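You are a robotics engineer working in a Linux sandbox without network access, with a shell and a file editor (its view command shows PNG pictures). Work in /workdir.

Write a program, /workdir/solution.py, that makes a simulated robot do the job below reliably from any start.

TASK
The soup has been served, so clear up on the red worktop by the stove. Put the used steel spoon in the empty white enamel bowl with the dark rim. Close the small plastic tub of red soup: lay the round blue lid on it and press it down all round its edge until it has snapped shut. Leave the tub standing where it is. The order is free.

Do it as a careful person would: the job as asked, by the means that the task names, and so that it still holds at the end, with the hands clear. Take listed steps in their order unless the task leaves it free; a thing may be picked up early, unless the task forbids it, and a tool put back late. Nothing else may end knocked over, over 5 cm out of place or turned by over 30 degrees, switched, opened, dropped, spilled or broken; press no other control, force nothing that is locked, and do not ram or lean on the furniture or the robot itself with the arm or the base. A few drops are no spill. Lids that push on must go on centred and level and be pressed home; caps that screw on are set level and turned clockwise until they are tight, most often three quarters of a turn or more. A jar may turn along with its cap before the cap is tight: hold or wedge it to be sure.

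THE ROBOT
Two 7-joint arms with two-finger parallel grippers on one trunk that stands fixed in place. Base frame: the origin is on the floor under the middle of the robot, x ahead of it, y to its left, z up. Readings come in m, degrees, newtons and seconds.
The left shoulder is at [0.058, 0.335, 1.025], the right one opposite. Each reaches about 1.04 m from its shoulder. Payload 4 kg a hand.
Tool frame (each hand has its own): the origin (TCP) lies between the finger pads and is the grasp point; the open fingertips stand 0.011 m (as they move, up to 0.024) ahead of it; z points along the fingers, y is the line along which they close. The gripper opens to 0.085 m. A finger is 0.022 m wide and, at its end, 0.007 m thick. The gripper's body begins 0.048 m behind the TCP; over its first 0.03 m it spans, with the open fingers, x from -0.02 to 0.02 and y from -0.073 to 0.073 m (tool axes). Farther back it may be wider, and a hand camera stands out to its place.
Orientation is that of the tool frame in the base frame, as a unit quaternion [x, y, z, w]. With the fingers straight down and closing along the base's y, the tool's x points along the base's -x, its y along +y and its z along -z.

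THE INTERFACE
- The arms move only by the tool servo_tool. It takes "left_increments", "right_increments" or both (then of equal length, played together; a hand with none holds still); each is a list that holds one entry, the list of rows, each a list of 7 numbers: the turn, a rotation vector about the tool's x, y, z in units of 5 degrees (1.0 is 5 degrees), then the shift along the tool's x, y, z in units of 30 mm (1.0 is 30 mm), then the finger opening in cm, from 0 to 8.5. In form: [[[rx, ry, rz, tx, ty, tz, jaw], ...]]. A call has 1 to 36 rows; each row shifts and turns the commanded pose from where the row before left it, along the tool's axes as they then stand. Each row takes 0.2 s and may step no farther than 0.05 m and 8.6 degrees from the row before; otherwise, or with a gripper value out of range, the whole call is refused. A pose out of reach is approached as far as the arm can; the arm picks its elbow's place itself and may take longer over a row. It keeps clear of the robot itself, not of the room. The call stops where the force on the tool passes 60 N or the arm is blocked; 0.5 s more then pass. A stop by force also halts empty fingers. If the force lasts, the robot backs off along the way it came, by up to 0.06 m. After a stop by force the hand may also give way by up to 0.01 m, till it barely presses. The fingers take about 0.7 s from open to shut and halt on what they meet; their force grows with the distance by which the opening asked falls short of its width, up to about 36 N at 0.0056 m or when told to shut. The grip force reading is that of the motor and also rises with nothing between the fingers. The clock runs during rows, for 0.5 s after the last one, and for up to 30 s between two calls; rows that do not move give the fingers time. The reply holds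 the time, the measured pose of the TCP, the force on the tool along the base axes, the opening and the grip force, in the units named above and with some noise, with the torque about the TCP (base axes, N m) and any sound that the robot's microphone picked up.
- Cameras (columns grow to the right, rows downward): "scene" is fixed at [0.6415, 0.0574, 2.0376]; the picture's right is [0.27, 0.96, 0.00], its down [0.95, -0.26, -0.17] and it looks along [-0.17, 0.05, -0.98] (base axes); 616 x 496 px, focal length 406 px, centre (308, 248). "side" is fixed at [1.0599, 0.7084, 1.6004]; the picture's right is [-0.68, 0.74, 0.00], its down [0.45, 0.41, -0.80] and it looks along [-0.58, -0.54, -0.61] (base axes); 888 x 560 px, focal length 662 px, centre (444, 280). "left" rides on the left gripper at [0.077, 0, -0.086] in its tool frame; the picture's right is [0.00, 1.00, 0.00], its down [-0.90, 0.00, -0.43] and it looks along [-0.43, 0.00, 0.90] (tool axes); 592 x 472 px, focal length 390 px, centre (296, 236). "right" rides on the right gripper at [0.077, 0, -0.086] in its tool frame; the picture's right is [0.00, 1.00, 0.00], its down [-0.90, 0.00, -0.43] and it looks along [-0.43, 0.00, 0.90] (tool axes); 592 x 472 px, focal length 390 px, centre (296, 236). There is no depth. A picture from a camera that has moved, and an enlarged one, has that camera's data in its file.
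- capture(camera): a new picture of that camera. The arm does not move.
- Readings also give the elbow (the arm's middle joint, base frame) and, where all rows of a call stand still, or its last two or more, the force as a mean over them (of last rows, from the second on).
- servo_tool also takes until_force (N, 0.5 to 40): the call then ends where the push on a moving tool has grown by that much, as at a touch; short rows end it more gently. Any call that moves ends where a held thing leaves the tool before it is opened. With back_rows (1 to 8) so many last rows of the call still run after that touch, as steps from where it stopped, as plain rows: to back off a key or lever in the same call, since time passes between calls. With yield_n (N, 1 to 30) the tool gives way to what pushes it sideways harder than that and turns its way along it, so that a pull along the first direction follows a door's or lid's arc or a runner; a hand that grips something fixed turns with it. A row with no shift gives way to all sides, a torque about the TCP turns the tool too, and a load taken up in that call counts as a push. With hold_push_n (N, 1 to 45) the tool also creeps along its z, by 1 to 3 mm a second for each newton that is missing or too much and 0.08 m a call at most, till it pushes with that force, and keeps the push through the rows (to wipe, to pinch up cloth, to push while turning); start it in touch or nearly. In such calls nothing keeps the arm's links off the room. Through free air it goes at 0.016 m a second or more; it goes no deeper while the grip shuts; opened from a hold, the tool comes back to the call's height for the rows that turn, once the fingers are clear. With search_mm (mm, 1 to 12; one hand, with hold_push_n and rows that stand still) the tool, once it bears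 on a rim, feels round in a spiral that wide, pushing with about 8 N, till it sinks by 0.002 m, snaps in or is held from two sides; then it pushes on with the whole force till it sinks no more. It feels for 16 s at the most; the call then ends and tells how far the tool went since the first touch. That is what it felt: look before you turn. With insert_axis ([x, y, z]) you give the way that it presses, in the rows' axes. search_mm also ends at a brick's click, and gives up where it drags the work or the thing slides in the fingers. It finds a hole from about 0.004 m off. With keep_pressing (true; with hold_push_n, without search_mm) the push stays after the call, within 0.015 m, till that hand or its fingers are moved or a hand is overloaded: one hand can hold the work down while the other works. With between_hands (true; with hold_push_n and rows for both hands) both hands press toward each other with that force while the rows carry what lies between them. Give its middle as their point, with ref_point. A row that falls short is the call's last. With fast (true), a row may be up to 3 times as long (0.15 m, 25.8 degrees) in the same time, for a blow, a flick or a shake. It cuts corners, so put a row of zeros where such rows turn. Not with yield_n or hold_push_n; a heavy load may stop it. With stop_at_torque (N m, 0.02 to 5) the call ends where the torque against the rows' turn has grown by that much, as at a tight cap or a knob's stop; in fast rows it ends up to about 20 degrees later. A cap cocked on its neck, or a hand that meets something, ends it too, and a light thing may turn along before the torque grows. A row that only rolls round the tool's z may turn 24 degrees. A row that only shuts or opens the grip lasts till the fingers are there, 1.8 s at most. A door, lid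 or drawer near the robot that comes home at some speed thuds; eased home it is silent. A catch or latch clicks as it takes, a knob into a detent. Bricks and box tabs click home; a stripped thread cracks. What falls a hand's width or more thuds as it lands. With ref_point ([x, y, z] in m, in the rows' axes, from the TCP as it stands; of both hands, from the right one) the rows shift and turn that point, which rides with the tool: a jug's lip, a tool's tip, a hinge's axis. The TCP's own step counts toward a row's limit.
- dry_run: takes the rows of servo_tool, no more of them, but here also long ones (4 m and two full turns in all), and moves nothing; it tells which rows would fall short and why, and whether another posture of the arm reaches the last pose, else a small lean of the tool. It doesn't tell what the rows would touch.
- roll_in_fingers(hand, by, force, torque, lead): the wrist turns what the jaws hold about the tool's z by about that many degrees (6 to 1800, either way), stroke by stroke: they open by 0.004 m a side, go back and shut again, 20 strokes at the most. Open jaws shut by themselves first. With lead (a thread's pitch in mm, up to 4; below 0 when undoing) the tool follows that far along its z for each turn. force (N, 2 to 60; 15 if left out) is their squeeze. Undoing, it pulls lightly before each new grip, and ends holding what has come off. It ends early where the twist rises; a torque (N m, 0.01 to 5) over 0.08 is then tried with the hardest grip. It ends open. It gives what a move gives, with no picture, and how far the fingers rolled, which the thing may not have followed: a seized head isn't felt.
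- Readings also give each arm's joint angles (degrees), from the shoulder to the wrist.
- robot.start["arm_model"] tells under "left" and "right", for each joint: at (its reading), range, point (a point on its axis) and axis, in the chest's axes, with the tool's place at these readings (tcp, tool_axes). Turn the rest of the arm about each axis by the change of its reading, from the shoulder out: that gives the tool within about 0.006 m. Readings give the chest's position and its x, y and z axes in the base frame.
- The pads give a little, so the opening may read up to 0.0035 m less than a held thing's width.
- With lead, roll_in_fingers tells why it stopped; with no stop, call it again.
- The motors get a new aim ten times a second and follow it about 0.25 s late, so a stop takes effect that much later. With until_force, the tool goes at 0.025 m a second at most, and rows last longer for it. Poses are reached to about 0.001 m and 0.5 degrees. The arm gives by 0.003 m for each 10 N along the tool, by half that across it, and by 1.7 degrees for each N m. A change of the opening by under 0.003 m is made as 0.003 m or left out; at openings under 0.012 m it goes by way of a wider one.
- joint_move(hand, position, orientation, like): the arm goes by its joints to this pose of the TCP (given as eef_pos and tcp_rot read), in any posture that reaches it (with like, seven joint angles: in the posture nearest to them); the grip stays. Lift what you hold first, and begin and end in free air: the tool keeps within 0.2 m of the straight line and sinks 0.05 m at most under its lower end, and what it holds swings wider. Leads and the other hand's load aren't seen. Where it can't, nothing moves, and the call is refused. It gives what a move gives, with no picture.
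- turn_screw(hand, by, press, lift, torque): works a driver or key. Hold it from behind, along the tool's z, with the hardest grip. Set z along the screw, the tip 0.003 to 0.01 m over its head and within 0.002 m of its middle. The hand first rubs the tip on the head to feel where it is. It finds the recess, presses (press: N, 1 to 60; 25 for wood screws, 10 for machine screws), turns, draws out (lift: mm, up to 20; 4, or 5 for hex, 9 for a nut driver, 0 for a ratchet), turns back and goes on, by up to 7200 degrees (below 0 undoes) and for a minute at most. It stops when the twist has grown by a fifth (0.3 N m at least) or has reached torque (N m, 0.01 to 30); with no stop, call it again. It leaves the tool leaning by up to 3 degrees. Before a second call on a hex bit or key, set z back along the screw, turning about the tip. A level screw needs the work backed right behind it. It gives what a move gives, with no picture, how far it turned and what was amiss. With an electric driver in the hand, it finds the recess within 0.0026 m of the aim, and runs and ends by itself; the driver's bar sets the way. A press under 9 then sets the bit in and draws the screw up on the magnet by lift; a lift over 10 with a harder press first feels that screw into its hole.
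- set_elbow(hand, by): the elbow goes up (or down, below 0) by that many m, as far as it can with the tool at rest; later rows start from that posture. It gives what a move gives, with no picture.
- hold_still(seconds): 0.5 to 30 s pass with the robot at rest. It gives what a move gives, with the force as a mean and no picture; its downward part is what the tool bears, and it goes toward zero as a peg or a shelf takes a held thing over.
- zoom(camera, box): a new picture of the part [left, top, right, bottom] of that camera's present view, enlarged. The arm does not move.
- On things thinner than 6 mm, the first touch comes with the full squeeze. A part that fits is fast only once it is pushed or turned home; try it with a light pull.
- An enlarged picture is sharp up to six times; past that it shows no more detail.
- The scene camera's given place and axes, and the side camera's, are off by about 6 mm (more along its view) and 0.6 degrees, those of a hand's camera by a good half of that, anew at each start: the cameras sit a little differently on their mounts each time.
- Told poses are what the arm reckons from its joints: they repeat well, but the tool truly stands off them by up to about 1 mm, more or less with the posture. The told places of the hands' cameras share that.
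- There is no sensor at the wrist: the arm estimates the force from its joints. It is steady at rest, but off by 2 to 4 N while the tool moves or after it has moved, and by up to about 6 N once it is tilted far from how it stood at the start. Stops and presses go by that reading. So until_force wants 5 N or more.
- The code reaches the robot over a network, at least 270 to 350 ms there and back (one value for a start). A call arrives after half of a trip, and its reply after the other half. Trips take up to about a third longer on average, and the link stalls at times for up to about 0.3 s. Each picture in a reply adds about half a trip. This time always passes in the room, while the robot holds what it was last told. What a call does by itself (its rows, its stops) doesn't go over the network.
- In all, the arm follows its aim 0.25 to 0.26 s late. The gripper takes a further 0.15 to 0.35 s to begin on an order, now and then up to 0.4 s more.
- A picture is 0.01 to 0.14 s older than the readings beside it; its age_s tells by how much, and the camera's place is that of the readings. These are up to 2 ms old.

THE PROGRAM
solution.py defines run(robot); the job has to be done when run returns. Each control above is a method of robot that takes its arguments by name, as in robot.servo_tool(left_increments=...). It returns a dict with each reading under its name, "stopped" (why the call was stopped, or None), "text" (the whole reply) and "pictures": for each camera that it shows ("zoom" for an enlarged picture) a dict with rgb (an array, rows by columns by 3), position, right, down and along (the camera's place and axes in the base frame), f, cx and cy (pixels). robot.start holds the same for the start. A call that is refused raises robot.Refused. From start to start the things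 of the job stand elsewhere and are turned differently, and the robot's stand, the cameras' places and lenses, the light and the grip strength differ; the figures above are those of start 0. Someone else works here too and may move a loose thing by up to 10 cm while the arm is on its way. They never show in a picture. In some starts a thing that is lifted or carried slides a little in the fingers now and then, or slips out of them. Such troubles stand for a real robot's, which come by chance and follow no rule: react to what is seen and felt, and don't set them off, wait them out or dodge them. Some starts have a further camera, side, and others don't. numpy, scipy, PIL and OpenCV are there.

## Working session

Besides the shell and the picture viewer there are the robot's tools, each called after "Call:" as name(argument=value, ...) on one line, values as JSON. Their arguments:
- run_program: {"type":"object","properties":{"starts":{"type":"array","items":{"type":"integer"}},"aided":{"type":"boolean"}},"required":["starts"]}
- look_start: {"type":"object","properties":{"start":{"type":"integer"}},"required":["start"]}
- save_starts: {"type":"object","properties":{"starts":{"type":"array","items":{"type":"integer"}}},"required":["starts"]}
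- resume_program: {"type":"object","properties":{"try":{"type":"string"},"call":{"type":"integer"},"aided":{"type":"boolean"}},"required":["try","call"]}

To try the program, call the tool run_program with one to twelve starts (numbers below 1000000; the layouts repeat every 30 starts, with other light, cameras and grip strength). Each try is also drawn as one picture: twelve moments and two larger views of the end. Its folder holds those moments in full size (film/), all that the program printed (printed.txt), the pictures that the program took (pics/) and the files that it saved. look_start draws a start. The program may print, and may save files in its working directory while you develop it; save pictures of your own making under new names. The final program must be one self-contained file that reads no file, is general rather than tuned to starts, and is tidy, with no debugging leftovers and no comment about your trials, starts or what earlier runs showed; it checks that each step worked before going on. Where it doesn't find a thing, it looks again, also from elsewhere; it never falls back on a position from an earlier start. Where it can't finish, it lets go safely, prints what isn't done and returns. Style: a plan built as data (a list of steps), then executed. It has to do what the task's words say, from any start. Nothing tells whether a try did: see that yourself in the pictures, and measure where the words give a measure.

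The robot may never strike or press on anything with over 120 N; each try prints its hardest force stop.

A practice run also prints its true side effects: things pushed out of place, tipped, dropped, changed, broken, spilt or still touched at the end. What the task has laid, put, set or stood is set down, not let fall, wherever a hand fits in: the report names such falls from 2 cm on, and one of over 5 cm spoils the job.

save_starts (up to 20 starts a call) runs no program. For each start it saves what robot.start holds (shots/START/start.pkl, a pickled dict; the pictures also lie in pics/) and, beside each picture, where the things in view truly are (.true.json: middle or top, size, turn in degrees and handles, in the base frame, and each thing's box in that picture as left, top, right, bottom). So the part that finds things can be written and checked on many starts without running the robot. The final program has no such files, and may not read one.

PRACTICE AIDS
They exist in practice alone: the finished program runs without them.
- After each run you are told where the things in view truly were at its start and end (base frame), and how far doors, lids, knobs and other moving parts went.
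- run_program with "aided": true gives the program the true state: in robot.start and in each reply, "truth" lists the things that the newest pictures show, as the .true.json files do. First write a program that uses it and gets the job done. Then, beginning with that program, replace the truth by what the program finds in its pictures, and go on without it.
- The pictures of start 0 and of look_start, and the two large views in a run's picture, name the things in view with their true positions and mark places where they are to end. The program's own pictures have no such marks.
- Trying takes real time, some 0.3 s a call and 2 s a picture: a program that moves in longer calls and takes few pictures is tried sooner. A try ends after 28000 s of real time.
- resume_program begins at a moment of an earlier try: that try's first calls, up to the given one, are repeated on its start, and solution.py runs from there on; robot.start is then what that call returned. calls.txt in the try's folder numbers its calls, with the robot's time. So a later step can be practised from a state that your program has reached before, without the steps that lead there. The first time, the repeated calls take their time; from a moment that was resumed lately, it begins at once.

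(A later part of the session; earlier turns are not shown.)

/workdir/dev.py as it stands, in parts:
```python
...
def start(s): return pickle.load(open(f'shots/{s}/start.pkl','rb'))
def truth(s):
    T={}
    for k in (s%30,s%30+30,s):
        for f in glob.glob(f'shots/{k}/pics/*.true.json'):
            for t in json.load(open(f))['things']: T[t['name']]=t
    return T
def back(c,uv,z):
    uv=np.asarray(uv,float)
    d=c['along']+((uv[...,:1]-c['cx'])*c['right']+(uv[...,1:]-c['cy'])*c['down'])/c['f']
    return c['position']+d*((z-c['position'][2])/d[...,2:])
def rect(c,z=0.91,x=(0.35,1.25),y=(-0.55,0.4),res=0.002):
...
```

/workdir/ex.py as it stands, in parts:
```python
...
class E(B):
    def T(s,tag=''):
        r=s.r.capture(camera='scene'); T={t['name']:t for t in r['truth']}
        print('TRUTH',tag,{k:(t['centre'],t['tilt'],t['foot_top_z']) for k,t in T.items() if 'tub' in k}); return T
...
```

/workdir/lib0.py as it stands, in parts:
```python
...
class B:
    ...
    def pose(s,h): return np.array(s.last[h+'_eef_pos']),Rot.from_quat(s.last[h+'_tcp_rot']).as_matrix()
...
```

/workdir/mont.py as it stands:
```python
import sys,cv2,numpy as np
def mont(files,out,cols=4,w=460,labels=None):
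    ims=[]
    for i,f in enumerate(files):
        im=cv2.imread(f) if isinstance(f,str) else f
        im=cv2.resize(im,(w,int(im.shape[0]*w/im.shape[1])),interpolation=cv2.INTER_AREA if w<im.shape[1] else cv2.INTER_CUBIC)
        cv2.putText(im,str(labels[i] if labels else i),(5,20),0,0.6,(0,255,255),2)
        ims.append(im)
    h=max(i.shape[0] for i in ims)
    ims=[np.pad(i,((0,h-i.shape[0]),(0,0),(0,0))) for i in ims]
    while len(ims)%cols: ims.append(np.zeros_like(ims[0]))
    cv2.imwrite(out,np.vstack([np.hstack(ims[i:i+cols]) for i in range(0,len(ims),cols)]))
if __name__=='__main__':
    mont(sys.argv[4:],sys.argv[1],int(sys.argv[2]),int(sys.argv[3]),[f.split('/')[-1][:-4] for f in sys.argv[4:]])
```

```bash
cd /workdir; ls runs/010_start0/ runs/010_start0/pics | head -80; cut -c1-200 runs/010_start0/printed.txt | head -70
```

```text
runs/010_start0/:
calls.txt
film
film.png
pics
printed.txt
solution.py

runs/010_start0/pics:
024_zoom.json
024_zoom.png
025_side.json
025_side.png
026_zoom.json
026_zoom.png
027_scene.json
027_scene.png
030_zoom.json
030_zoom.png
031_side.json
031_side.png
032_zoom.json
032_zoom.png
034_scene.json
034_scene.png
037_zoom.json
037_zoom.png
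038_side.json
038_side.png
039_zoom.json
039_zoom.png
041_scene.json
041_scene.png
043_zoom.json
043_zoom.png
044_side.json
044_side.png
045_zoom.json
045_zoom.png
046_scene.json
046_scene.png
048_zoom.json
048_zoom.png
049_side.json
049_side.png
050_zoom.json
050_zoom.png
051_scene.json
051_scene.png
054_zoom.json
054_zoom.png
055_side.json
055_side.png
056_zoom.json
056_zoom.png
057_scene.json
057_scene.png
go right [ 0.547 -0.114  0.915] err [-0.1 -0.5  0.5] 0.46 [1.5, -3.2, -2.7] []
jaws 0.0096 35.8 [1.1, -3.3, -0.5] []
go right [ 0.724  -0.211   1.0137] err [-0.2  0.2  1.2] 0.59 [1.7, -2.8, -2.5] []
go right [ 0.724  -0.211   0.9857] err [-0.9  0.1  2.6] 0.29 [2.5, -3.4, -0.8] []
TRUTH down {'soup tub': ([0.765, -0.14, 0.945], 0, [0.91, 0.98]), 'soup tub lid': ([0.757, -0.152, 0.986], 2, [0.979, 0.994])}
jaws 0.0143 0.1 [2.0, -2.7, -2.4] []
go right [ 0.724  -0.211   0.9757] err [-0.5  0.2  1.1] 0.42 [2.4, -2.9, -2.9] []
TRUTH open {'soup tub': ([0.765, -0.14, 0.945], 0, [0.91, 0.98]), 'soup tub lid': ([0.757, -0.153, 0.982], 7, [0.97, 0.995])}
go right [ 0.7105 -0.2344  0.9757] err [-0.7  0.4  1.4] 0.37 [2.6, -2.3, -3.0] []
jaws 0.0 26.4 [2.6, -2.4, -3.1] []
TRUTH out {'soup tub': ([0.765, -0.14, 0.945], 0, [0.91, 0.98]), 'soup tub lid': ([0.757, -0.153, 0.982], 7, [0.97, 0.995])}
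go right [ 0.7215 -0.2153  0.9757] err [-0.7  0.   1.3] 0.42 [3.2, -3.0, -2.2] []
TRUTH push1 {'soup tub': ([0.765, -0.14, 0.945], 0, [0.91, 0.98]), 'soup tub lid': ([0.76, -0.144, 0.982], 5, [0.971, 0.993])}
go right [ 0.724  -0.211   0.9757] err [-1.1 -0.   0.8] 0.42 [3.7, -3.2, -2.6] []
TRUTH push2 {'soup tub': ([0.765, -0.14, 0.945], 0, [0.91, 0.98]), 'soup tub lid': ([0.765, -0.14, 0.98], 0, [0.975, 0.985])}
go right [ 0.725  -0.2093  0.9757] err [-1.2 -0.3  1.1] 0.37 [2.8, -3.9, -2.6] []
go right [ 0.713  -0.23    0.9757] err [-0.7 -0.1  0.9] 0.37 [3.0, -2.6, -3.0] []
TRUTH end {'soup tub': ([0.765, -0.139, 0.945], 0, [0.91, 0.98]), 'soup tub lid': ([0.765, -0.139, 0.98], 0, [0.975, 0.985])}
```

```bash
cd /workdir; sed -n '/^def run/,$p' runs/010_start0/solution.py; P=runs/010_start0/pics; python3 mont.py tmp/a.png 3 600 $P/024_zoom.png $P/026_zoom.png $P/030_zoom.png $P/032_zoom.png $P/054_zoom.png $P/056_zoom.png; ls runs/*/pics/*right.png
```

```text
def run(robot):
    b=E(robot); h='right'; b.jaw[h]=3.5
    lid=np.array([0.5805,-0.056,0.915]); tub=np.array([0.765,-0.14,0.945])
    R=tilt_frame(60,90,90); a=R[:,2]; d=0.015
    p=lid-a*(0.058+0.024-d)
    b.go(h,[(p,R)],step=0.01)
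    b.jaws(h,0)
    R2=tilt_frame(60,93,90); a2=R2[:,2]; up=R2[:,1]*np.sign(R2[2,1])
    def tip(r,z,R=R2): # fingertip middle at radius r
        N=tub-a*r; N[2]=z
        return N-R[:,2]*0.024
    b.go(h,[(p+Z*0.1,R),(tip(0.058,1.015),R2)],step=0.02)
    def look(tag):
        robot.zoom(camera='right',box=[150,80,400,400]); b.zoomat('side',tub+Z*0.03,0.07); b.T(tag)
    b.go(h,[(tip(0.058,0.987),R2)],step=0.003); look('down')
    b.jaws(h,1.4)
    b.go(h,[(tip(0.058,0.977),R2,2.6)],step=0.002); look('open')
    b.go(h,[(tip(0.085,0.977),R2)],step=0.004)
    b.jaws(h,0); look('out')
    b.go(h,[(tip(0.063,0.977),R2)],step=0.002); look('push1')
    b.go(h,[(tip(0.058,0.977),R2)],step=0.001); look('push2')
    b.go(h,[(tip(0.056,0.977),R2)],step=0.001); 
    b.go(h,[(tip(0.08,0.977),R2)],step=0.004); look('end')
runs/003_start0/pics/000_right.png
runs/003_start0/pics/011_right.png
runs/003_start0/pics/013_right.png
runs/003_start0/pics/017_right.png
runs/003_start0/pics/019_right.png
runs/004_start0/pics/000_right.png
runs/005_start0/pics/000_right.png
runs/005_start0/pics/015_right.png
runs/005_start0/pics/018_right.png
runs/005_start0/pics/021_right.png
runs/005_start0/pics/025_right.png
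runs/005_start0/pics/028_right.png
runs/009_start0/pics/000_right.png
runs/013_start0/pics/000_right.png
runs/014_start12/pics/000_right.png
runs/014_start12/pics/007_right.png
runs/014_start12/pics/008_right.png
runs/014_start12/pics/010_right.png
runs/015_start12/pics/000_right.png
runs/016_start0/pics/000_right.png
```

View /workdir/tmp/a.png

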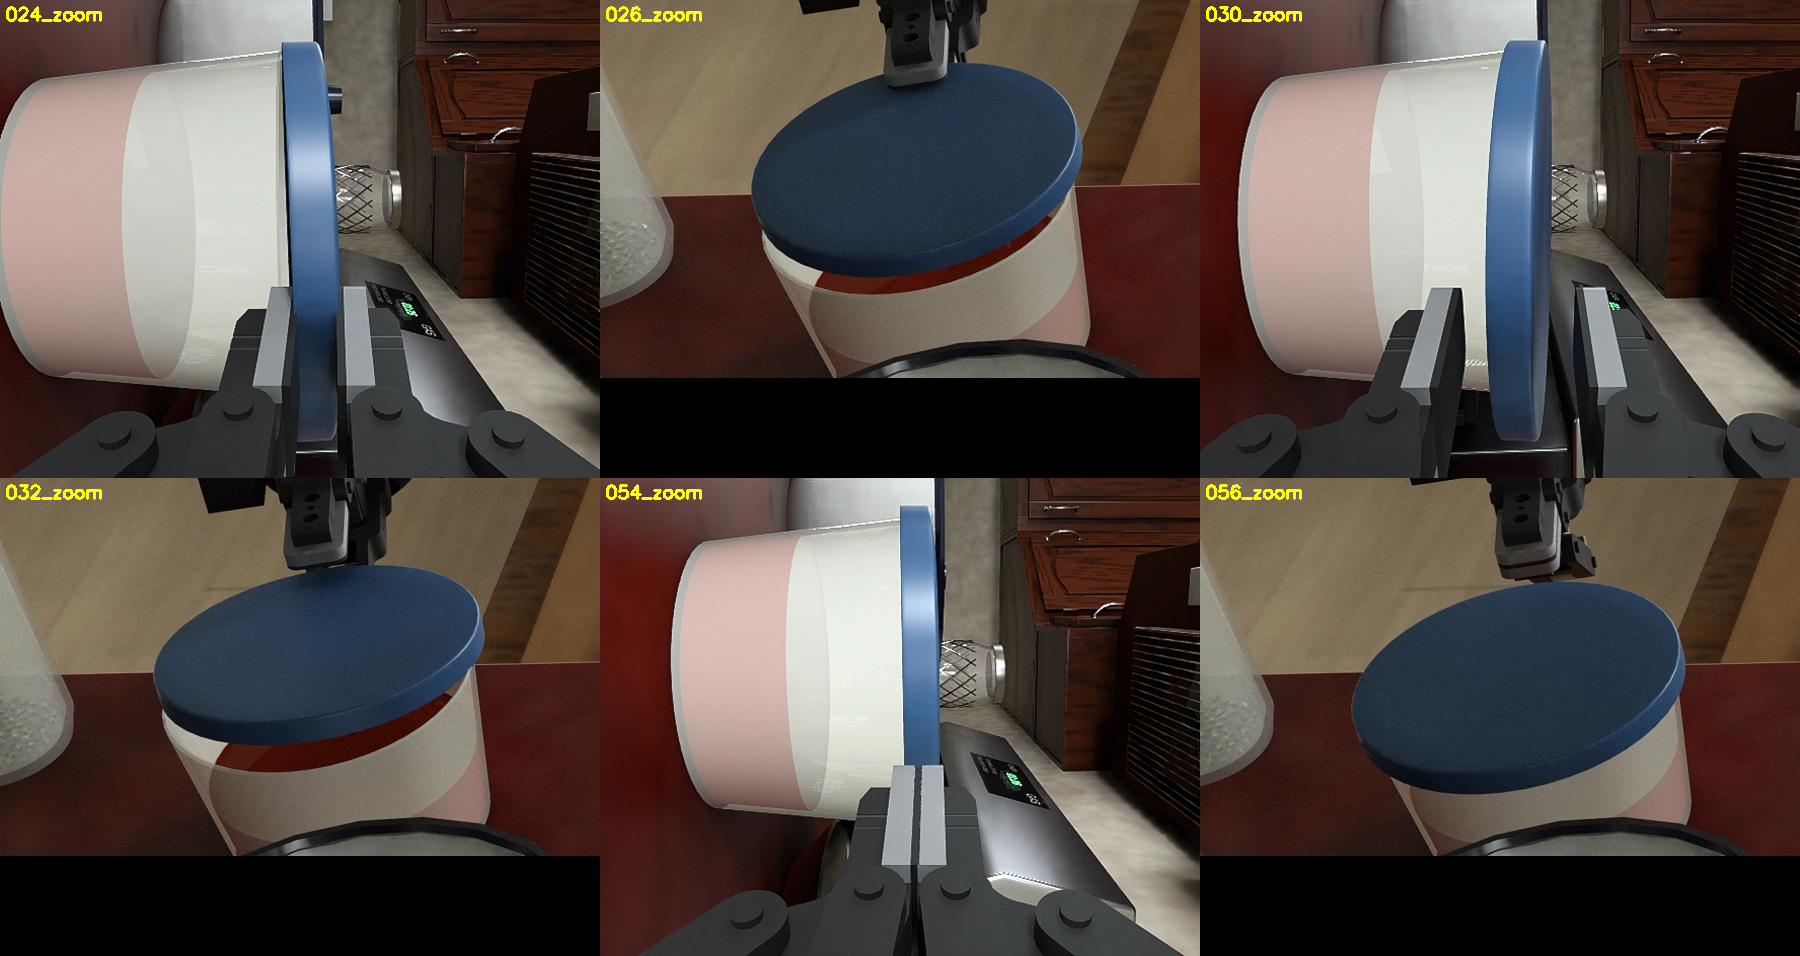

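```bash
cd /workdir; cat > parts/a_base.py <<'E'
"""Clear up after the soup: put the spoon in the enamel bowl and snap the lid onto the tub.

The fixed camera gives a first idea of where things are, and the hand cameras, calibrated on their own finger
pads, give the exact places. Every move is first simulated with a model of the arm and the furniture. The lid
is too wide for the jaws, so it is slid part way over the worktop's free edge and taken by its faces.
"""
import copy
from dataclasses import dataclass

import cv2
import numpy as np
from scipy.spatial.transform import Rotation

UP = np.array([0.0, 0.0, 1.0])

# Sizes (m). A round thing's shape is its radius at the top, its radius at the foot and its height.
TOP_Z, TOP_THICK, TOP_WIDTH, TOP_DEPTH = 0.91, 0.04, 0.41, 0.66
LID_R, LID_H = 0.058, 0.010
TUB_R, TUB_Z = 0.055, TOP_Z + 0.070
BOWL_R, BOWL_Z = 0.076, TOP_Z + 0.084
LID, TUB, BOWL = (LID_R, LID_R, LID_H), (TUB_R, 0.046, TUB_Z - TOP_Z), (BOWL_R, BOWL_R, 0.0)
OPEN = 0.085


class Trouble(Exception):
    """A step did not work; the executor decides whether to try again."""


# ---------------------------------------------------------------- geometry

def unit(v):
    v = np.asarray(v, float)
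    return v / (np.linalg.norm(v, axis=-1, keepdims=True) + 1e-15)


def heading(degrees):
    a = np.radians(degrees)
    return np.stack([np.cos(a), np.sin(a), np.zeros_like(a)], -1)


def bearing(v):
    return np.degrees(np.arctan2(v[..., 1], v[..., 0]))


def wrap(degrees):
    return (degrees + 180) % 360 - 180


def at_height(points, z):
    return np.asarray(points, float)[..., :2] @ np.eye(2, 3) + np.asarray(z)[..., None] * UP


def apart(a, b):
    """Distance as seen from above."""
    return np.linalg.norm(a[..., :2] - b[..., :2], axis=-1)


def grid(*values):
    """All combinations of the values, one to a row."""
    return np.stack(np.meshgrid(*values, indexing='ij'), -1).reshape(-1, len(values))


def turn(axis, degrees):
    return Rotation.from_rotvec(np.radians(degrees)[..., None] * np.eye(3)['xyz'.index(axis)]).as_matrix()


def turned(axes, v):
    return (axes @ np.asarray(v, float)[..., None])[..., 0]


def tool_axes(azimuth, tilt, roll):
    """Fingers `tilt` degrees from straight down, toward `azimuth`. Roll 180 has the camera on top, 90 on the left."""
    return turn('z', azimuth) @ turn('y', 180 - tilt) @ turn('z', roll)


def between(a, b, pace, swing):
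    """Evenly spaced poses after pose a up to pose b. A pose is a position and axes, or arrays of them."""
    rotation = Rotation.from_matrix(np.swapaxes(a[1], -1, -2) @ b[1]).as_rotvec()
    count = max(np.linalg.norm(b[0] - a[0], axis=-1).max() / pace, np.degrees(np.linalg.norm(rotation, axis=-1)).max() / swing)
    shares = np.linspace(0, 1, int(count - 1e-6) + 2)[1:]
    return [(a[0] + t * (b[0] - a[0]), a[1] @ Rotation.from_rotvec(t * rotation).as_matrix()) for t in shares]


def shifted(pose, by):
    return pose[0] + by, pose[1]


def pick(poses, which):
    return [(position[which], axes[which]) for position, axes in poses]
E
cat > parts/b_view.py <<'E'


# ---------------------------------------------------------------- pictures

class View:
    """A picture with its camera, and the colour measures that tell the things apart."""

    def __init__(self, picture):
        red, green, blue = cv2.split(np.asarray(picture['rgb'], np.float32))
        total = red + green + blue + 20
        self.pale = np.minimum(np.minimum(red, green), blue)
        self.blue = blue - red
        self.warm = (red - green) / total
        self.crimson = (red - 2 * green + blue - 2 * np.abs(green - blue)) / total
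        self.clear = np.pad(np.ones(np.subtract(red.shape, 4), np.uint8), 2)
        self.place = np.array(picture['position'], float)
        self.axes = Rotation.from_matrix(np.array([picture[k] for k in ('right', 'down', 'along')]).T).as_matrix()
        self.f = picture['f']
        self.centre = np.array([picture['cx'], picture['cy']], float)

    def remounted(self, mount):
        """The same picture with the camera shifted (m) and turned (rad) in its own axes."""
        other = copy.copy(self)
        other.place = self.place + self.axes @ mount[:3]
        other.axes = self.axes @ Rotation.from_rotvec(mount[3:]).as_matrix()
        return other

    def pixels(self, points):
        local = (points - self.place) @ self.axes
        return self.centre + self.f * local[..., :2] / np.maximum(local[..., 2:], 1e-3)

    def hide(self, corners):
        """Leave out of account what lies behind the convex body with these corners."""
        cv2.fillConvexPoly(self.clear, cv2.convexHull(self.pixels(corners).round().astype(np.int32)), 0)

    def shows(self, pixels):
        return sample(self.clear, pixels) > 0

    def scale(self, point):
        """Pixels to the metre at this point."""
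        return self.f / max((point - self.place) @ self.axes[:, 2], 0.02)


def sample(image, pixels):
    """The image at these pixels (rows by columns by 2); zero outside."""
    where = np.clip(pixels - 0.5, -9, 9999).astype(np.float32)
    return cv2.remap(image, where[..., 0], where[..., 1], cv2.INTER_LINEAR)


def contrast(view, image, points, outward, most):
    """For each row of edge points, how much higher `image` is just inside than just outside (at most 1)."""
    scores = []
    for rows in np.array_split(points, len(points) // 2000 + 1):
        inside, outside = view.pixels(rows - outward), view.pixels(rows + outward)
        step = np.clip((sample(image, inside) - sample(image, outside)) / most, -0.5, 1)
        scores.append((step * view.shows(inside) * view.shows(outside)).mean(1))
    return np.concatenate(scores)


def in_picture(view, points, along, outward):
    """Edge points with the edge's direction and a direction off the thing, as pixels and normals to the edge."""
    pixels = view.pixels(points)
    along, outward = (view.pixels(points + 1e-4 * way) - pixels for way in (along, outward))
    across = unit(along[:, ::-1] * [1, -1])
    return pixels, across * np.sign((across * outward).sum(1, keepdims=True))


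def fit_edges(view, image, outline, guess, spread, reaches, least_step):
    """Fit a shape to the edges at which `image` falls from inside to outside.

    outline(values) gives the shape's edge in the picture, and `spread` how far each value may be off the
    guess. Returns the values and the share of the edge in view that the picture bears out.
    """
    guess, spread = np.asarray(guess, float), np.asarray(spread, float)
    values = guess
    for reach in reaches:
        points, outward = outline(values)
        pace = max(0.5, reach / 16)
        offsets = np.arange(-reach - 2 * pace, reach + 2.5 * pace, pace)
        rays = points[:, None] + offsets[:, None] * outward[:, None]
        profile = sample(cv2.GaussianBlur(image, (0, 0), max(0.6, pace)), rays)
        fall = profile[:, :-4] - profile[:, 4:]
        peak = np.clip((fall * (1 - 0.5 * (offsets[2:-2] / reach) ** 2)).argmax(1), 1, fall.shape[1] - 2)
        before, top, after = (fall[np.arange(len(fall)), peak + k] for k in (-1, 0, 1))
        vertex = np.clip(0.5 * (before - after) / np.minimum(before - 2 * top + after, -1e-9), -1, 1)
        exists = outward.any(1)
        in_view = exists & view.shows(rays).all(1)
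        good = in_view & (top > least_step)
        if good.sum() < 8:
            return values, 0.0
        miss = (offsets[peak + 2] + vertex * pace)[good]
        slope = np.stack([((outline(values + 1e-4 * step)[0] - points) * outward).sum(1)[good] * 1e4
                          for step in np.diag(spread)], 1)
        change = np.zeros(len(values))
        for width in np.geomspace(reach, max(0.4, reach / 5), 10):
            weighted = slope.T / (width ** 2 + (miss - slope @ change) ** 2)
            change = np.linalg.solve(weighted @ slope + np.eye(len(values)), weighted @ miss - (values - guess) / spread)
        values = values + change * spread
    return values, (np.abs(miss - slope @ change) < 0.4 * reach).sum() / max(in_view.sum(), 0.7 * exists.sum())


def calibrate(view, pose, gap):
    """The mounting error of a hand camera, from the light strips on the sides of its open finger pads."""
    x, inner, outer, near, far = 0.011, gap / 2 + 0.0015, gap / 2 + 0.0067, -0.0265, 0.0078
    long, short = np.linspace(near + 0.002, far - 0.002, 12), np.linspace(inner + 0.001, outer - 0.001, 6)
    edges = [([x, side * y, z], [0, side * out, 0]) for side in (-1, 1)
             for y, out in ((inner, -1), (outer, 1)) for z in long]
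    edges += [([x, side * y, z], [0, 0, out]) for side in (-1, 1) for z, out in ((near, -1), (far, 1)) for y in short]
    points, outward = (turned(pose[1], part) for part in zip(*edges))
    points, along = points + pose[0], np.cross(pose[1][:, 0], outward)
    shifts = grid(*[np.linspace(-0.009, 0.009, 19)] * 2, np.linspace(-0.014, 0.014, 15))
    scores = contrast(view, np.log(view.pale + 20), points - turned(view.axes, shifts)[:, None], 0.0012 * outward, 0.6)
    mount, support = fit_edges(view, view.pale, lambda m: in_picture(view.remounted(m), points, along, outward),
                               [*shifts[scores.argmax()], 0, 0, 0], [0.01] * 3 + [0.003] * 3, (6, 3, 2.5), 10)
    return mount if support > 0.8 else None
E
cat > parts/c_find.py <<'E'


# ---------------------------------------------------------------- finding things

@dataclass
class Worktop:
    """Its front corner on the free side; `u` runs from there to the wall and `v` to the stove."""
    corner: np.ndarray
    azimuth: float

    @property
    def u(self):
        return heading(self.azimuth)

    @property
    def v(self):
        return heading(self.azimuth + 90)

    def local(self, points):
        return (points - at_height(self.corner, 0)) @ turn('z', self.azimuth)

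    def point(self, u, v, z):
        return at_height(self.corner + np.multiply.outer(u, self.u) + np.multiply.outer(v, self.v), z)

    def places(self, z, pace):
        return self.point(*grid(np.arange(-0.02, TOP_DEPTH - 0.1, pace), np.arange(-0.02, TOP_WIDTH + 0.03, pace)).T, z)


@dataclass
class Spoon:
    centre: np.ndarray
    azimuth: float  # toward its head

    def point(self, along):
        return self.centre + np.multiply.outer(along, heading(self.azimuth))


def worktop_edges(view, corner, azimuth, count):
    """The front and free edges as the camera sees them: the slab's lower edge where its side shows."""
    u, v = heading(azimuth), heading(azimuth + 90)
    along, outward = np.repeat([v, u], count, 0), np.repeat([-u, -v], count, 0)
    points = corner[..., None, :] + np.tile(np.linspace(0.01, 0.39, count), 2)[:, None] * along
    return points - TOP_THICK * UP * (((view.place - points) * outward).sum(-1, keepdims=True) > 0), along, outward


def fit_worktop(view, near, reach):
    reaches = np.maximum(4, np.array([reach, reach / 2, 0.003]) * view.scale(near.point(0.1, 0.1, TOP_Z)))
    values, support = fit_edges(view, view.crimson, lambda w: in_picture(view, *worktop_edges(view, at_height(w, TOP_Z), w[2], 60)),
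                                [*near.corner[:2], near.azimuth], [reach, reach, 50 * reach], reaches, 0.05)
    return Worktop(at_height(values, TOP_Z), values[2]), support


def find_worktop(view):
    corners = grid(np.arange(0.2, 0.8, 0.01), np.arange(-0.35, 0.3, 0.01), [TOP_Z])
    smooth, found = cv2.GaussianBlur(view.crimson, (0, 0), 1.5), []
    for azimuth in range(-70, -19, 5):
        points, _, outward = worktop_edges(view, corners, azimuth, 16)
        scores = contrast(view, smooth, points, 0.012 * outward, 0.2)
        found.append((scores.max(), scores.argmax(), azimuth))
    _, best, azimuth = max(found)
    top, support = fit_worktop(view, Worktop(corners[best], azimuth), 0.025)
    return top if support > 0.5 else None


def round_outline(view, shape, centre, normal=UP):
    """The outline, from any side, of a round thing with the middle of its top at `centre`."""
    radius, foot_radius, height = shape
    first = unit(np.cross([0, 1, 0], normal))
    plane = np.array([first, np.cross(normal, first)])
    eye = view.place - centre
    over, flare = eye @ normal, (radius - foot_radius) / max(height, 1e-6)
    grazing = np.degrees(np.arccos(np.clip((radius + flare * over) / np.linalg.norm(plane @ eye), -1, 1)))
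    angles = np.arange(0, 360, 4.0)
    ring = heading(angles + bearing(plane @ eye))[:, :2] @ plane
    facing = np.abs(wrap(angles)) < grazing
    flanks = np.repeat(heading(bearing(plane @ eye) + np.array([-grazing, grazing]))[:, :2] @ plane, 12, 0)
    down = (foot_radius - radius) * flanks - height * normal
    points = np.r_[radius * ring, foot_radius * ring - height * normal,
                   radius * flanks + np.tile(np.linspace(0.2, 0.8, 12), 2)[:, None] * down]
    along = np.r_[np.tile(np.cross(normal, ring), (2, 1)), unit(down)]
    long_flanks = height * np.linalg.norm(plane @ unit(eye)) * view.scale(centre) > 12 and 0 < grazing
    exists = np.r_[facing != (over > 0), facing != (over < -height), [long_flanks] * 24]
    return in_picture(view, centre + points, along, (points + height / 2 * normal) * exists[:, None])


def fit_round(view, image, shape, guess, step, reach=0.006):
    """Where an upright round thing near `guess` is, from the edges at which `image` falls outward."""
    values, support = fit_edges(
        view, image, lambda v: round_outline(view, np.add(shape, [v[3], v[3], 0]), v[:3]), [*guess, 0],
        [0.01, 0.01, 0.0005, 0.0005], np.maximum(3, np.array([reach, 0.003, 0.002]) * view.scale(guess)), step / 3)
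    return at_height(values, guess[2]), support


def find_round(view, image, shape, places, step, accept):
    """The middle of the top of the round thing with this shape whose inside passes `accept`, seen from above."""
    radius, foot_radius, height = shape
    ring = heading(np.arange(32) * 360 / 32)
    points = places[:, None] + radius * ring
    facing = ((view.place - points) * (height * ring - (radius - foot_radius) * UP)).sum(-1, keepdims=True) > 0
    points = points + facing * ((foot_radius - radius) * ring - height * UP)
    scores = contrast(view, cv2.GaussianBlur(image, (0, 0), 0.7), points, 0.003 * ring, step)
    for _ in range(4):
        guess = places[scores.argmax()]
        centre, support = fit_round(view, image, shape, guess, step)
        inside = view.pixels(centre + np.linspace(0.15, 0.85, 8)[:, None, None] * radius * ring)
        seen = view.shows(inside)
        if support > 0.55 and seen.any() and accept(lambda measure: sample(measure, inside)[seen]):
            return centre
        scores[apart(places, guess) < 0.03] = -1
    return None


def find_lid(view, top, z=TOP_Z + LID_H):
    return find_round(view, view.blue, LID, top.places(z, 0.004), 60, lambda inside: (inside(view.blue) > 15).mean() > 0.5)


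def find_tub(view, top):
    return find_round(view, view.pale, TUB, top.places(TUB_Z, 0.004), 50,
                      lambda inside: ((inside(view.warm) > 0.2) | (inside(view.blue) > 15)).mean() > 0.12)


def find_bowl(view, top):
    return find_round(view, np.log(view.pale + 15), BOWL, top.places(BOWL_Z, 0.003), 0.7,
                      lambda inside: ((np.abs(inside(view.warm)) < 0.1) & (inside(view.pale) > 25)).mean() > 0.6)


def fit_tilted_lid(view, guess, normal=UP, reach=0.012):
    """The middle of the lid's top and its upward direction, for a lid that need not lie level."""
    values, support = fit_edges(
        view, view.blue, lambda v: round_outline(view, LID, v[:3], unit([v[3], v[4], 1])), [*guess, *normal[:2]],
        [0.01, 0.01, 0.005, 0.1, 0.1], np.maximum(3, np.array([reach, reach / 2, 0.003, 0.0015]) * view.scale(guess)), 8)
    return values[:3], unit([values[3], values[4], 1]), support


def handle_width(along):
    return np.interp(along, (-0.078, 0.032), (0.018, 0.006))


# One side of the spoon: along it from its middle, out from its axis, and up from what it lies on.
SPOON_SIDE = np.array([(s, handle_width(s) / 2, 0.002) for s in np.linspace(-0.078, 0.028, 16)]
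                      + [(0.061 - 0.0295 * np.cos(a), 0.019 * np.sin(a), 0.008) for a in np.radians(range(30, 170, 15))])


def spoon_outline(view, values):
    side = np.r_[[(-0.09, 0.0035, 0.002), (-0.085, 0.007, 0.002)], SPOON_SIDE]
    edge = turned(turn('z', values[2]), np.r_[side, side[::-1] * [1, -1, 1]])
    along = unit(np.roll(edge, -1, 0) - np.roll(edge, 1, 0))
    return in_picture(view, at_height(values, TOP_Z) + edge, along, np.cross(UP, along))


def find_spoon(view, top):
    """The spoon lying on the worktop: a grey shape with red on both sides all along."""
    pace, border = 0.0015, 0.13
    u, v = np.meshgrid(np.arange(-border, TOP_DEPTH, pace), np.arange(-border, TOP_WIDTH + border, pace))
    pixels = view.pixels(top.point(u, v, TOP_Z + 0.003))
    red = np.where(view.shows(pixels), sample(cv2.GaussianBlur(view.warm, (0, 0), 0.6), pixels), np.float32(0.1))
    surround = cv2.blur(red, (21, 21))
    trough = (red == cv2.erode(red, np.ones((1, 3), np.uint8))) | (red == cv2.erode(red, np.ones((3, 1), np.uint8)))
    on_top = (np.minimum(u, v) > -0.02) & (u < TOP_DEPTH - 0.11) & (v < TOP_WIDTH + 0.02)
    rows, columns = np.nonzero(trough & on_top & (surround > 0.13) & (red < surround - 0.06))
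    if not len(rows):
        return None

    def redness(azimuth, share, beyond):
        shape = turned(turn('z', azimuth), SPOON_SIDE * [1, share, 1] + [0, beyond, 0])
        steps = np.round(shape / pace).astype(int)
        return red[rows[:, None] + steps[:, 1], columns[:, None] + steps[:, 0]]

    found = []
    for azimuth in range(0, 360, 4):
        inside = sum(redness(azimuth, share, 0) for share in (-0.5, 0, 0.5)) / 3
        beside = np.minimum(redness(azimuth, 1, 0.006), redness(azimuth, -1, -0.006))
        scores = np.clip((beside - inside) / 0.2, -0.3, 1).mean(1)
        found.append((scores.max(), rows[scores.argmax()], columns[scores.argmax()], azimuth))
    score, row, column, azimuth = max(found)
    guess = top.point(u[row, column], v[row, column], TOP_Z)
    values, support = fit_edges(view, -view.warm, lambda s: spoon_outline(view, s), [*guess[:2], azimuth + top.azimuth],
                                [0.005, 0.005, 4], np.maximum(3, np.array([0.008, 0.004, 0.002]) * view.scale(guess)), 0.05)
    return Spoon(at_height(values, TOP_Z), values[2]) if score > 0.5 and support > 0.4 else None
E
cat > t_find.py <<'E'
import sys
exec(''.join(open(f'parts/{p}.py').read() for p in('a_base','b_view','c_find')))
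import dev,time,pickle
np.set_printoptions(suppress=True,linewidth=200,precision=1)
cam=sys.argv[1]; tops={}
for s in range(int(sys.argv[2]),int(sys.argv[3])):
    d=dev.start(s); T=dev.truth(s); v=View(d['pictures'][cam]); t=time.time()
    top=find_worktop(View(d['pictures']['scene']) if cam!='side' else v)
    o='%d top %s %.1f'%(s,np.round(top.corner[:2]*1000),top.azimuth) if top else '%d NO TOP'%s
    if top is None: top=find_worktop(View(d['pictures']['scene']))
    if cam in('left','right'):
        v=v.remounted(calibrate(v,(np.array(d[cam+'_eef_pos']),Rotation.from_quat(d[cam+'_tcp_rot']).as_matrix()),d[cam+'_finger_gap']))
    res={}
    for n,f in(('soup tub lid',find_lid),('soup tub',find_tub),('enamel bowl',find_bowl)):
        c=f(v,top); res[n]=c
        o+=' | %s %s'%(n[-3:],'--' if c is None else (c-T[n]['centre'])[:2]*1000 if n in T else c[:2]*1000)
    sp=find_spoon(v,top)
    o+=' | sp %s (%.1fs)'%('--' if sp is None else np.r_[(sp.centre-T['spoon']['centre'])[:2]*1000,wrap(sp.azimuth-T['spoon']['yaw'])],time.time()-t)
    print(o,flush=True)
    if cam=='scene':
        e=(res['soup tub']-T['soup tub']['centre']+sp.centre-T['spoon']['centre'])/2
        tops[s]=dict(corner=at_height(top.corner-e,TOP_Z),lid=at_height(res['soup tub lid']-e,0.92),tub=at_height(T['soup tub']['centre'],TUB_Z),bowl=at_height(T['enamel bowl']['centre'],BOWL_Z),spoon=(at_height(T['spoon']['centre'],TOP_Z),T['spoon']['yaw']))
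if cam=='scene': pickle.dump(tops,open('tmp/layouts.pkl','wb'))
E
export OMP_NUM_THREADS=1 OPENBLAS_NUM_THREADS=1; (python3 t_find.py scene 0 40 > tmp/f1.txt &  python3 t_find.py side 0 15 > tmp/f2.txt; python3 t_find.py right 0 20 > tmp/f3.txt; wait); cat tmp/f1.txt tmp/f2.txt tmp/f3.txt
```

```text
0 top [491. -17.] -44.6 | lid [-6.7  1.5] | tub [-7.4  1.5] | owl [-5.9  1. ] | sp [-5.3  1.  -1.3] (3.4s)
1 top [430.  -4.] -44.6 | lid [-0.6 16.4] | tub [ 2.  16.2] | owl [ 6.7 18.3] | sp [-0.1 21.2  0.4] (2.1s)
2 top [427. -91.] -45.6 | lid [-4.5 -5.4] | tub [-6.3 -5.4] | owl [-3.  -7.6] | sp [-2.3 -5.6 -0.7] (1.8s)
3 top [477. -62.] -44.9 | lid [10.7 -6.8] | tub [10.8 -6.7] | owl [11.5 -6.7] | sp [10.4 -6.5 -0.4] (2.3s)
4 top [415.  32.] -45.2 | lid [19.9 10.7] | tub [19.9 12.2] | owl [19.8  9.3] | sp [20.1 10.4  0.5] (2.4s)
5 top [522. -27.] -44.3 | lid [12.   3.8] | tub [14.2  5.2] | owl [13.8  5.2] | sp [9.1 4.5 0.7] (2.3s)
6 top [492. -22.] -45.1 | lid [-17.3   3.3] | tub [-19.5   4.2] | owl [-16.2   2.7] | sp [-18.    1.9   0. ] (1.8s)
7 top [476. -60.] -44.8 | lid [ 4.3 -1.5] | tub [5.2 0.6] | owl [ 6.2 -0.8] | sp [ 4.2 -0.9  0.7] (2.2s)
8 top [423. -22.] -45.0 | lid [-5.1 -5.2] | tub [-4.  -5.7] | owl [-2.7 -5.3] | sp [-3.8 -4.  -0. ] (2.6s)
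9 top [462. -43.] -44.8 | lid [-2.8 10.2] | tub [-2.3 11.1] | owl [-1.9 10.4] | sp [-3.8 10.7  0.4] (3.1s)
10 top [514. -24.] -44.7 | lid [ 8.3 -1.4] | tub [8.1 0.3] | owl [ 8.6 -1.4] | sp [ 7.2 -2.5 -0.7] (3.4s)
11 top [470.  20.] -45.4 | lid [ 4.7 -0.3] | tub [ 4.4 -0.5] | owl [ 7.1 -2.6] | sp [ 6.9 -0.4 -0.1] (2.6s)
12 top [456. -50.] -45.3 | lid [-7.9  1.2] | tub [-7.6  0.4] | owl [-3.8  0. ] | sp [-5.9  1.9 -0.6] (2.4s)
13 top [473. -49.] -44.6 | lid [6.2 4.4] | tub [4.1 8.4] | owl [1.2 3.7] | sp [ 1.8  0.7 -0.1] (2.5s)
14 top [465. -70.] -45.1 | lid [ -1.6 -14.9] | tub [ -1.5 -14.5] | owl [  0.7 -15.8] | sp [ -0.6 -15.9  -0.3] (2.9s)
15 top [475. -49.] -44.7 | lid [5.1 9.3] | tub [4.5 9.4] | owl [9.1 9.1] | sp [6.1 9.5 0.5] (2.8s)
16 top [392. -55.] -44.7 | lid [-6.2  1.4] | tub [-7.3  3.6] | owl [-7.2  2.1] | sp [-9.1  0.6  0.3] (2.3s)
17 top [322. -48.] -45.2 | lid [-0.7  1.6] | tub [-1.1  1. ] | owl [ 0.7 -0.7] | sp [ 1.1  1.4 -0.3] (2.4s)
18 top [436. -16.] -45.4 | lid [2.7 5.3] | tub [1.9 3.5] | owl [6.4 2.1] | sp [ 4.5  5.2 -0.4] (2.7s)
19 top [507. -24.] -44.3 | lid [ 711.  -100.2] | tub [6.1 1.3] | owl [3.4 0.5] | sp [ 1.6 -1.6  0.4] (2.0s)
20 top [427. -16.] -45.3 | lid [-3.8  2. ] | tub [-4.1  1.1] | owl [-0.5 -0.1] | sp [-2.6  0.9 -0.4] (3.1s)
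21 top [457. -42.] -45.3 | lid [-8.1  8.1] | tub [-8.   7.2] | owl [-5.9  5. ] | sp [-5.8  7.5 -0.3] (3.3s)
22 top [483. -53.] -45.2 | lid [ 664.3 -111. ] | tub [10.2  4.1] | owl [12.9  0.5] | sp [13.6  0.3  0.1] (3.0s)
23 top [464. -46.] -44.5 | lid [-3.2 10.9] | tub [-4.6 13.1] | owl [-4.2 12. ] | sp [-5.1 10.3  1.3] (3.0s)
24 top [475. -61.] -44.8 | lid [ 7.5 -7.4] | tub [ 8.  -5.3] | owl [ 6.5 -5.7] | sp [ 5.2 -9.2  0.4] (2.4s)
25 top [475. -58.] -44.8 | lid [ 5.1 -0.4] | tub [3.4 1.3] | owl [4.9 0.1] | sp [ 2.3 -2.4 -0.3] (2.4s)
26 top [457. -53.] -44.6 | lid [-9.2  2.3] | tub [-8.6  4.8] | owl [-8.1  4.2] | sp [-10.4   3.1   0.5] (2.7s)
27 top [436. -77.] -45.2 | lid [3.8 9.6] | tub [ 2.9 10.8] | owl [3.  7.1] | sp [ 3.4  7.4 -0.6] (2.9s)
28 top [460. -47.] -44.5 | lid [-4.8  6.1] | tub [-5.1  8.4] | owl [-7.6  6.2] | sp [-6.6  4.9  0.1] (3.0s)
29 top [500. -13.] -45.0 | lid [698.6 -88. ] | tub [-2.   3.2] | owl [-1.1  1.7] | sp [-0.7  2.2  0.5] (2.3s)
30 top [493. -15.] -44.6 | lid [-7.8  2.7] | tub [-7.5  4.1] | owl [-7.5  4. ] | sp [-8.5  3.5 -0.3] (2.5s)
31 top [433. -25.] -45.0 | lid [-5.1  0.3] | tub [-6.5  1.9] | owl [-5.  -0.4] | sp [-4.3 -1.3  0.4] (2.7s)
32 top [438. -87.] -45.5 | lid [-1.9  6.1] | tub [-6.2  8.8] | owl [-2.3  2.7] | sp [ 0.2  3.6 -0.8] (2.5s)
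33 top [468. -47.] -44.9 | lid [4.5 5.2] | tub [5.  5.1] | owl [6.  4.5] | sp [ 3.9  5.9 -0.3] (2.2s)
34 top [387.   6.] -45.0 | lid [ -5.4 -12.1] | tub [ -3.6 -12.4] | owl [ -1.5 -10.5] | sp [ -4.9 -10.2   0.7] (3.0s)
35 top [494.   3.] -44.1 | lid [-9. 26.] | tub [-8.6 26.7] | owl [-6.9 27.9] | sp [-8.9 27.8  0.5] (3.1s)
36 top [510. -34.] -44.9 | lid [ 1.1 -6.8] | tub [ 0.8 -7. ] | owl [ 4.6 -7.9] | sp [ 2.4 -7.1  0.3] (3.1s)
37 top [477. -59.] -45.3 | lid [ 6.3 -2.7] | tub [ 5.7 -2.6] | owl [ 9.7 -3.9] | sp [ 8.3 -1.9 -0.4] (2.2s)
38 top [416. -22.] -44.6 | lid [-12.2  -4.2] | tub [-12.1  -2.7] | owl [-12.4  -2.9] | sp [-13.4  -3.8   0.2] (3.2s)
39 top [472. -47.] -44.8 | lid [2.2 9.8] | tub [ 1.3 11.1] | owl [1.7 8.8] | sp [1.4 9.1 0. ] (3.5s)
0 top [508.   0.] -45.0 | lid [ 4.7 16.2] | tub [ 1.9 19.2] | owl [-0.5 12.5] | sp [ 0.8  9.1 -0.6] (3.3s)
1 top [452. -22.] -44.8 | lid [6.6 7.3] | tub [6.5 8.6] | owl [7.7 3.7] | sp [6.6 6.3 0. ] (2.9s)
2 top [427. -82.] -45.0 | lid [-3.8  4. ] | tub [-6.7  7.4] | owl [-0.9  0.2] | sp [-2.9  2.  -0.3] (3.1s)
3 top [468. -52.] -44.9 | lid [-1.  4.] | tub [-0.5  4.9] | owl [-0.3  1. ] | sp [-2.1  2.9 -0.8] (3.1s)
4 top [393.  29.] -45.0 | lid [-4.   9.2] | tub [-4.9 11.7] | owl [-3.9  4.8] | sp [-4.1  7.1  0. ] (3.0s)
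5 top [497. -16.] -44.9 | lid [-3.5 -2.5] | tub -- | owl [-0.8 -4.1] | sp [-1.  -2.8 -0. ] (2.7s)
6 top [506. -14.] -44.6 | lid [4.  2.9] | tub [4.  5.1] | owl [3.  4.9] | sp [1.9 1.3 0.4] (2.6s)
7 top [466. -46.] -45.1 | lid [-0.7  3.9] | tub [-0.3  6.9] | owl [-1.3  3.1] | sp [-1.   2.2  0.2] (2.0s)
8 top [430. -12.] -44.6 | lid [1.2 4.4] | tub [1.8 5.8] | owl [2.7 3.6] | sp [0.7 4.5 0. ] (2.3s)
9 top [470. -40.] -44.9 | lid [ 3.1 11.1] | tub [ 2.6 12.8] | owl [4.8 6. ] | sp [ 2.1  8.1 -0.3] (2.1s)
10 top [510.  -6.] -44.6 | lid [-2.6 -0.4] | tub [-1.9  0.8] | owl [-0.2  3. ] | sp [-3.1 -0.4  0. ] (2.8s)
11 NO TOP | lid [-0.2  8.7] | tub -- | owl [-1.9  5.8] | sp [0.7 6.  0.2] (3.2s)
12 top [465. -61.] -44.5 | lid [-0.7 -8.7] | tub [ 0.1 -8. ] | owl [ 0.6 -9.7] | sp [-0.4 -8.6 -0.3] (3.1s)
13 top [473. -44.] -45.0 | lid [4.3 8.1] | tub [ 5.1 10.7] | owl [3.  5.6] | sp [ 1.8  5.3 -0.3] (2.6s)
14 NO TOP | lid [5.3 6.9] | tub [5.1 6. ] | owl [5.2 0.3] | sp [ 5.8  4.  -0.3] (3.1s)
0 top [491. -17.] -44.6 | lid [ 0.8 -0. ] | tub [0.5 0.7] | owl -- | sp -- (2.2s)
1 top [430.  -4.] -44.6 | lid -- | tub [2.6 1.9] | owl -- | sp -- (2.7s)
2 top [427. -91.] -45.6 | lid [-0.8  0.4] | tub [-1.6  1.3] | owl -- | sp -- (2.6s)
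3 top [477. -62.] -44.9 | lid [0.6 0.3] | tub [-0.6  0.2] | owl -- | sp -- (2.1s)
4 top [415.  32.] -45.2 | lid -- | tub [-1.7  0.1] | owl -- | sp -- (3.1s)
5 top [522. -27.] -44.3 | lid [1.4 1.8] | tub -- | owl -- | sp -- (2.8s)
6 top [492. -22.] -45.1 | lid [1.2 1.1] | tub [-0.3  1. ] | owl -- | sp -- (2.9s)
7 top [476. -60.] -44.8 | lid [-3.  -0.6] | tub -- | owl -- | sp -- (2.5s)
8 top [423. -22.] -45.0 | lid -- | tub [-0.4 -1.3] | owl -- | sp -- (2.3s)
9 top [462. -43.] -44.8 | lid [0.5 0.2] | tub [-0.7  0.3] | owl -- | sp -- (2.1s)
10 top [514. -24.] -44.7 | lid [-2.3  1. ] | tub -- | owl -- | sp -- (2.1s)
11 top [470.  20.] -45.4 | lid [ 1.4 -0.4] | tub [ 1.  -0.3] | owl -- | sp -- (2.7s)
12 top [456. -50.] -45.3 | lid [ 0.4 -0.1] | tub [0.6 0.6] | owl -- | sp [-0.6 -2.3  2.5] (3.1s)
13 top [473. -49.] -44.6 | lid [-0.6 -2.1] | tub [-1.8 -1.3] | owl -- | sp -- (3.0s)
14 top [465. -70.] -45.1 | lid [0.3 1.3] | tub [0.2 1.5] | owl -- | sp -- (3.0s)
15 top [475. -49.] -44.7 | lid [0.7 0. ] | tub -- | owl -- | sp -- (2.8s)
16 top [392. -55.] -44.7 | lid [-0.4  0. ] | tub -- | owl -- | sp -- (3.1s)
17 top [322. -48.] -45.2 | lid [ 0.8 -1.1] | tub [-0.8 -1.6] | owl -- | sp -- (3.0s)
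18 top [436. -16.] -45.4 | lid [0.4 1. ] | tub [-0.6  0.5] | owl -- | sp -- (2.7s)
19 top [507. -24.] -44.3 | lid [706.8 -99. ] | tub -- | owl -- | sp -- (3.0s)
```

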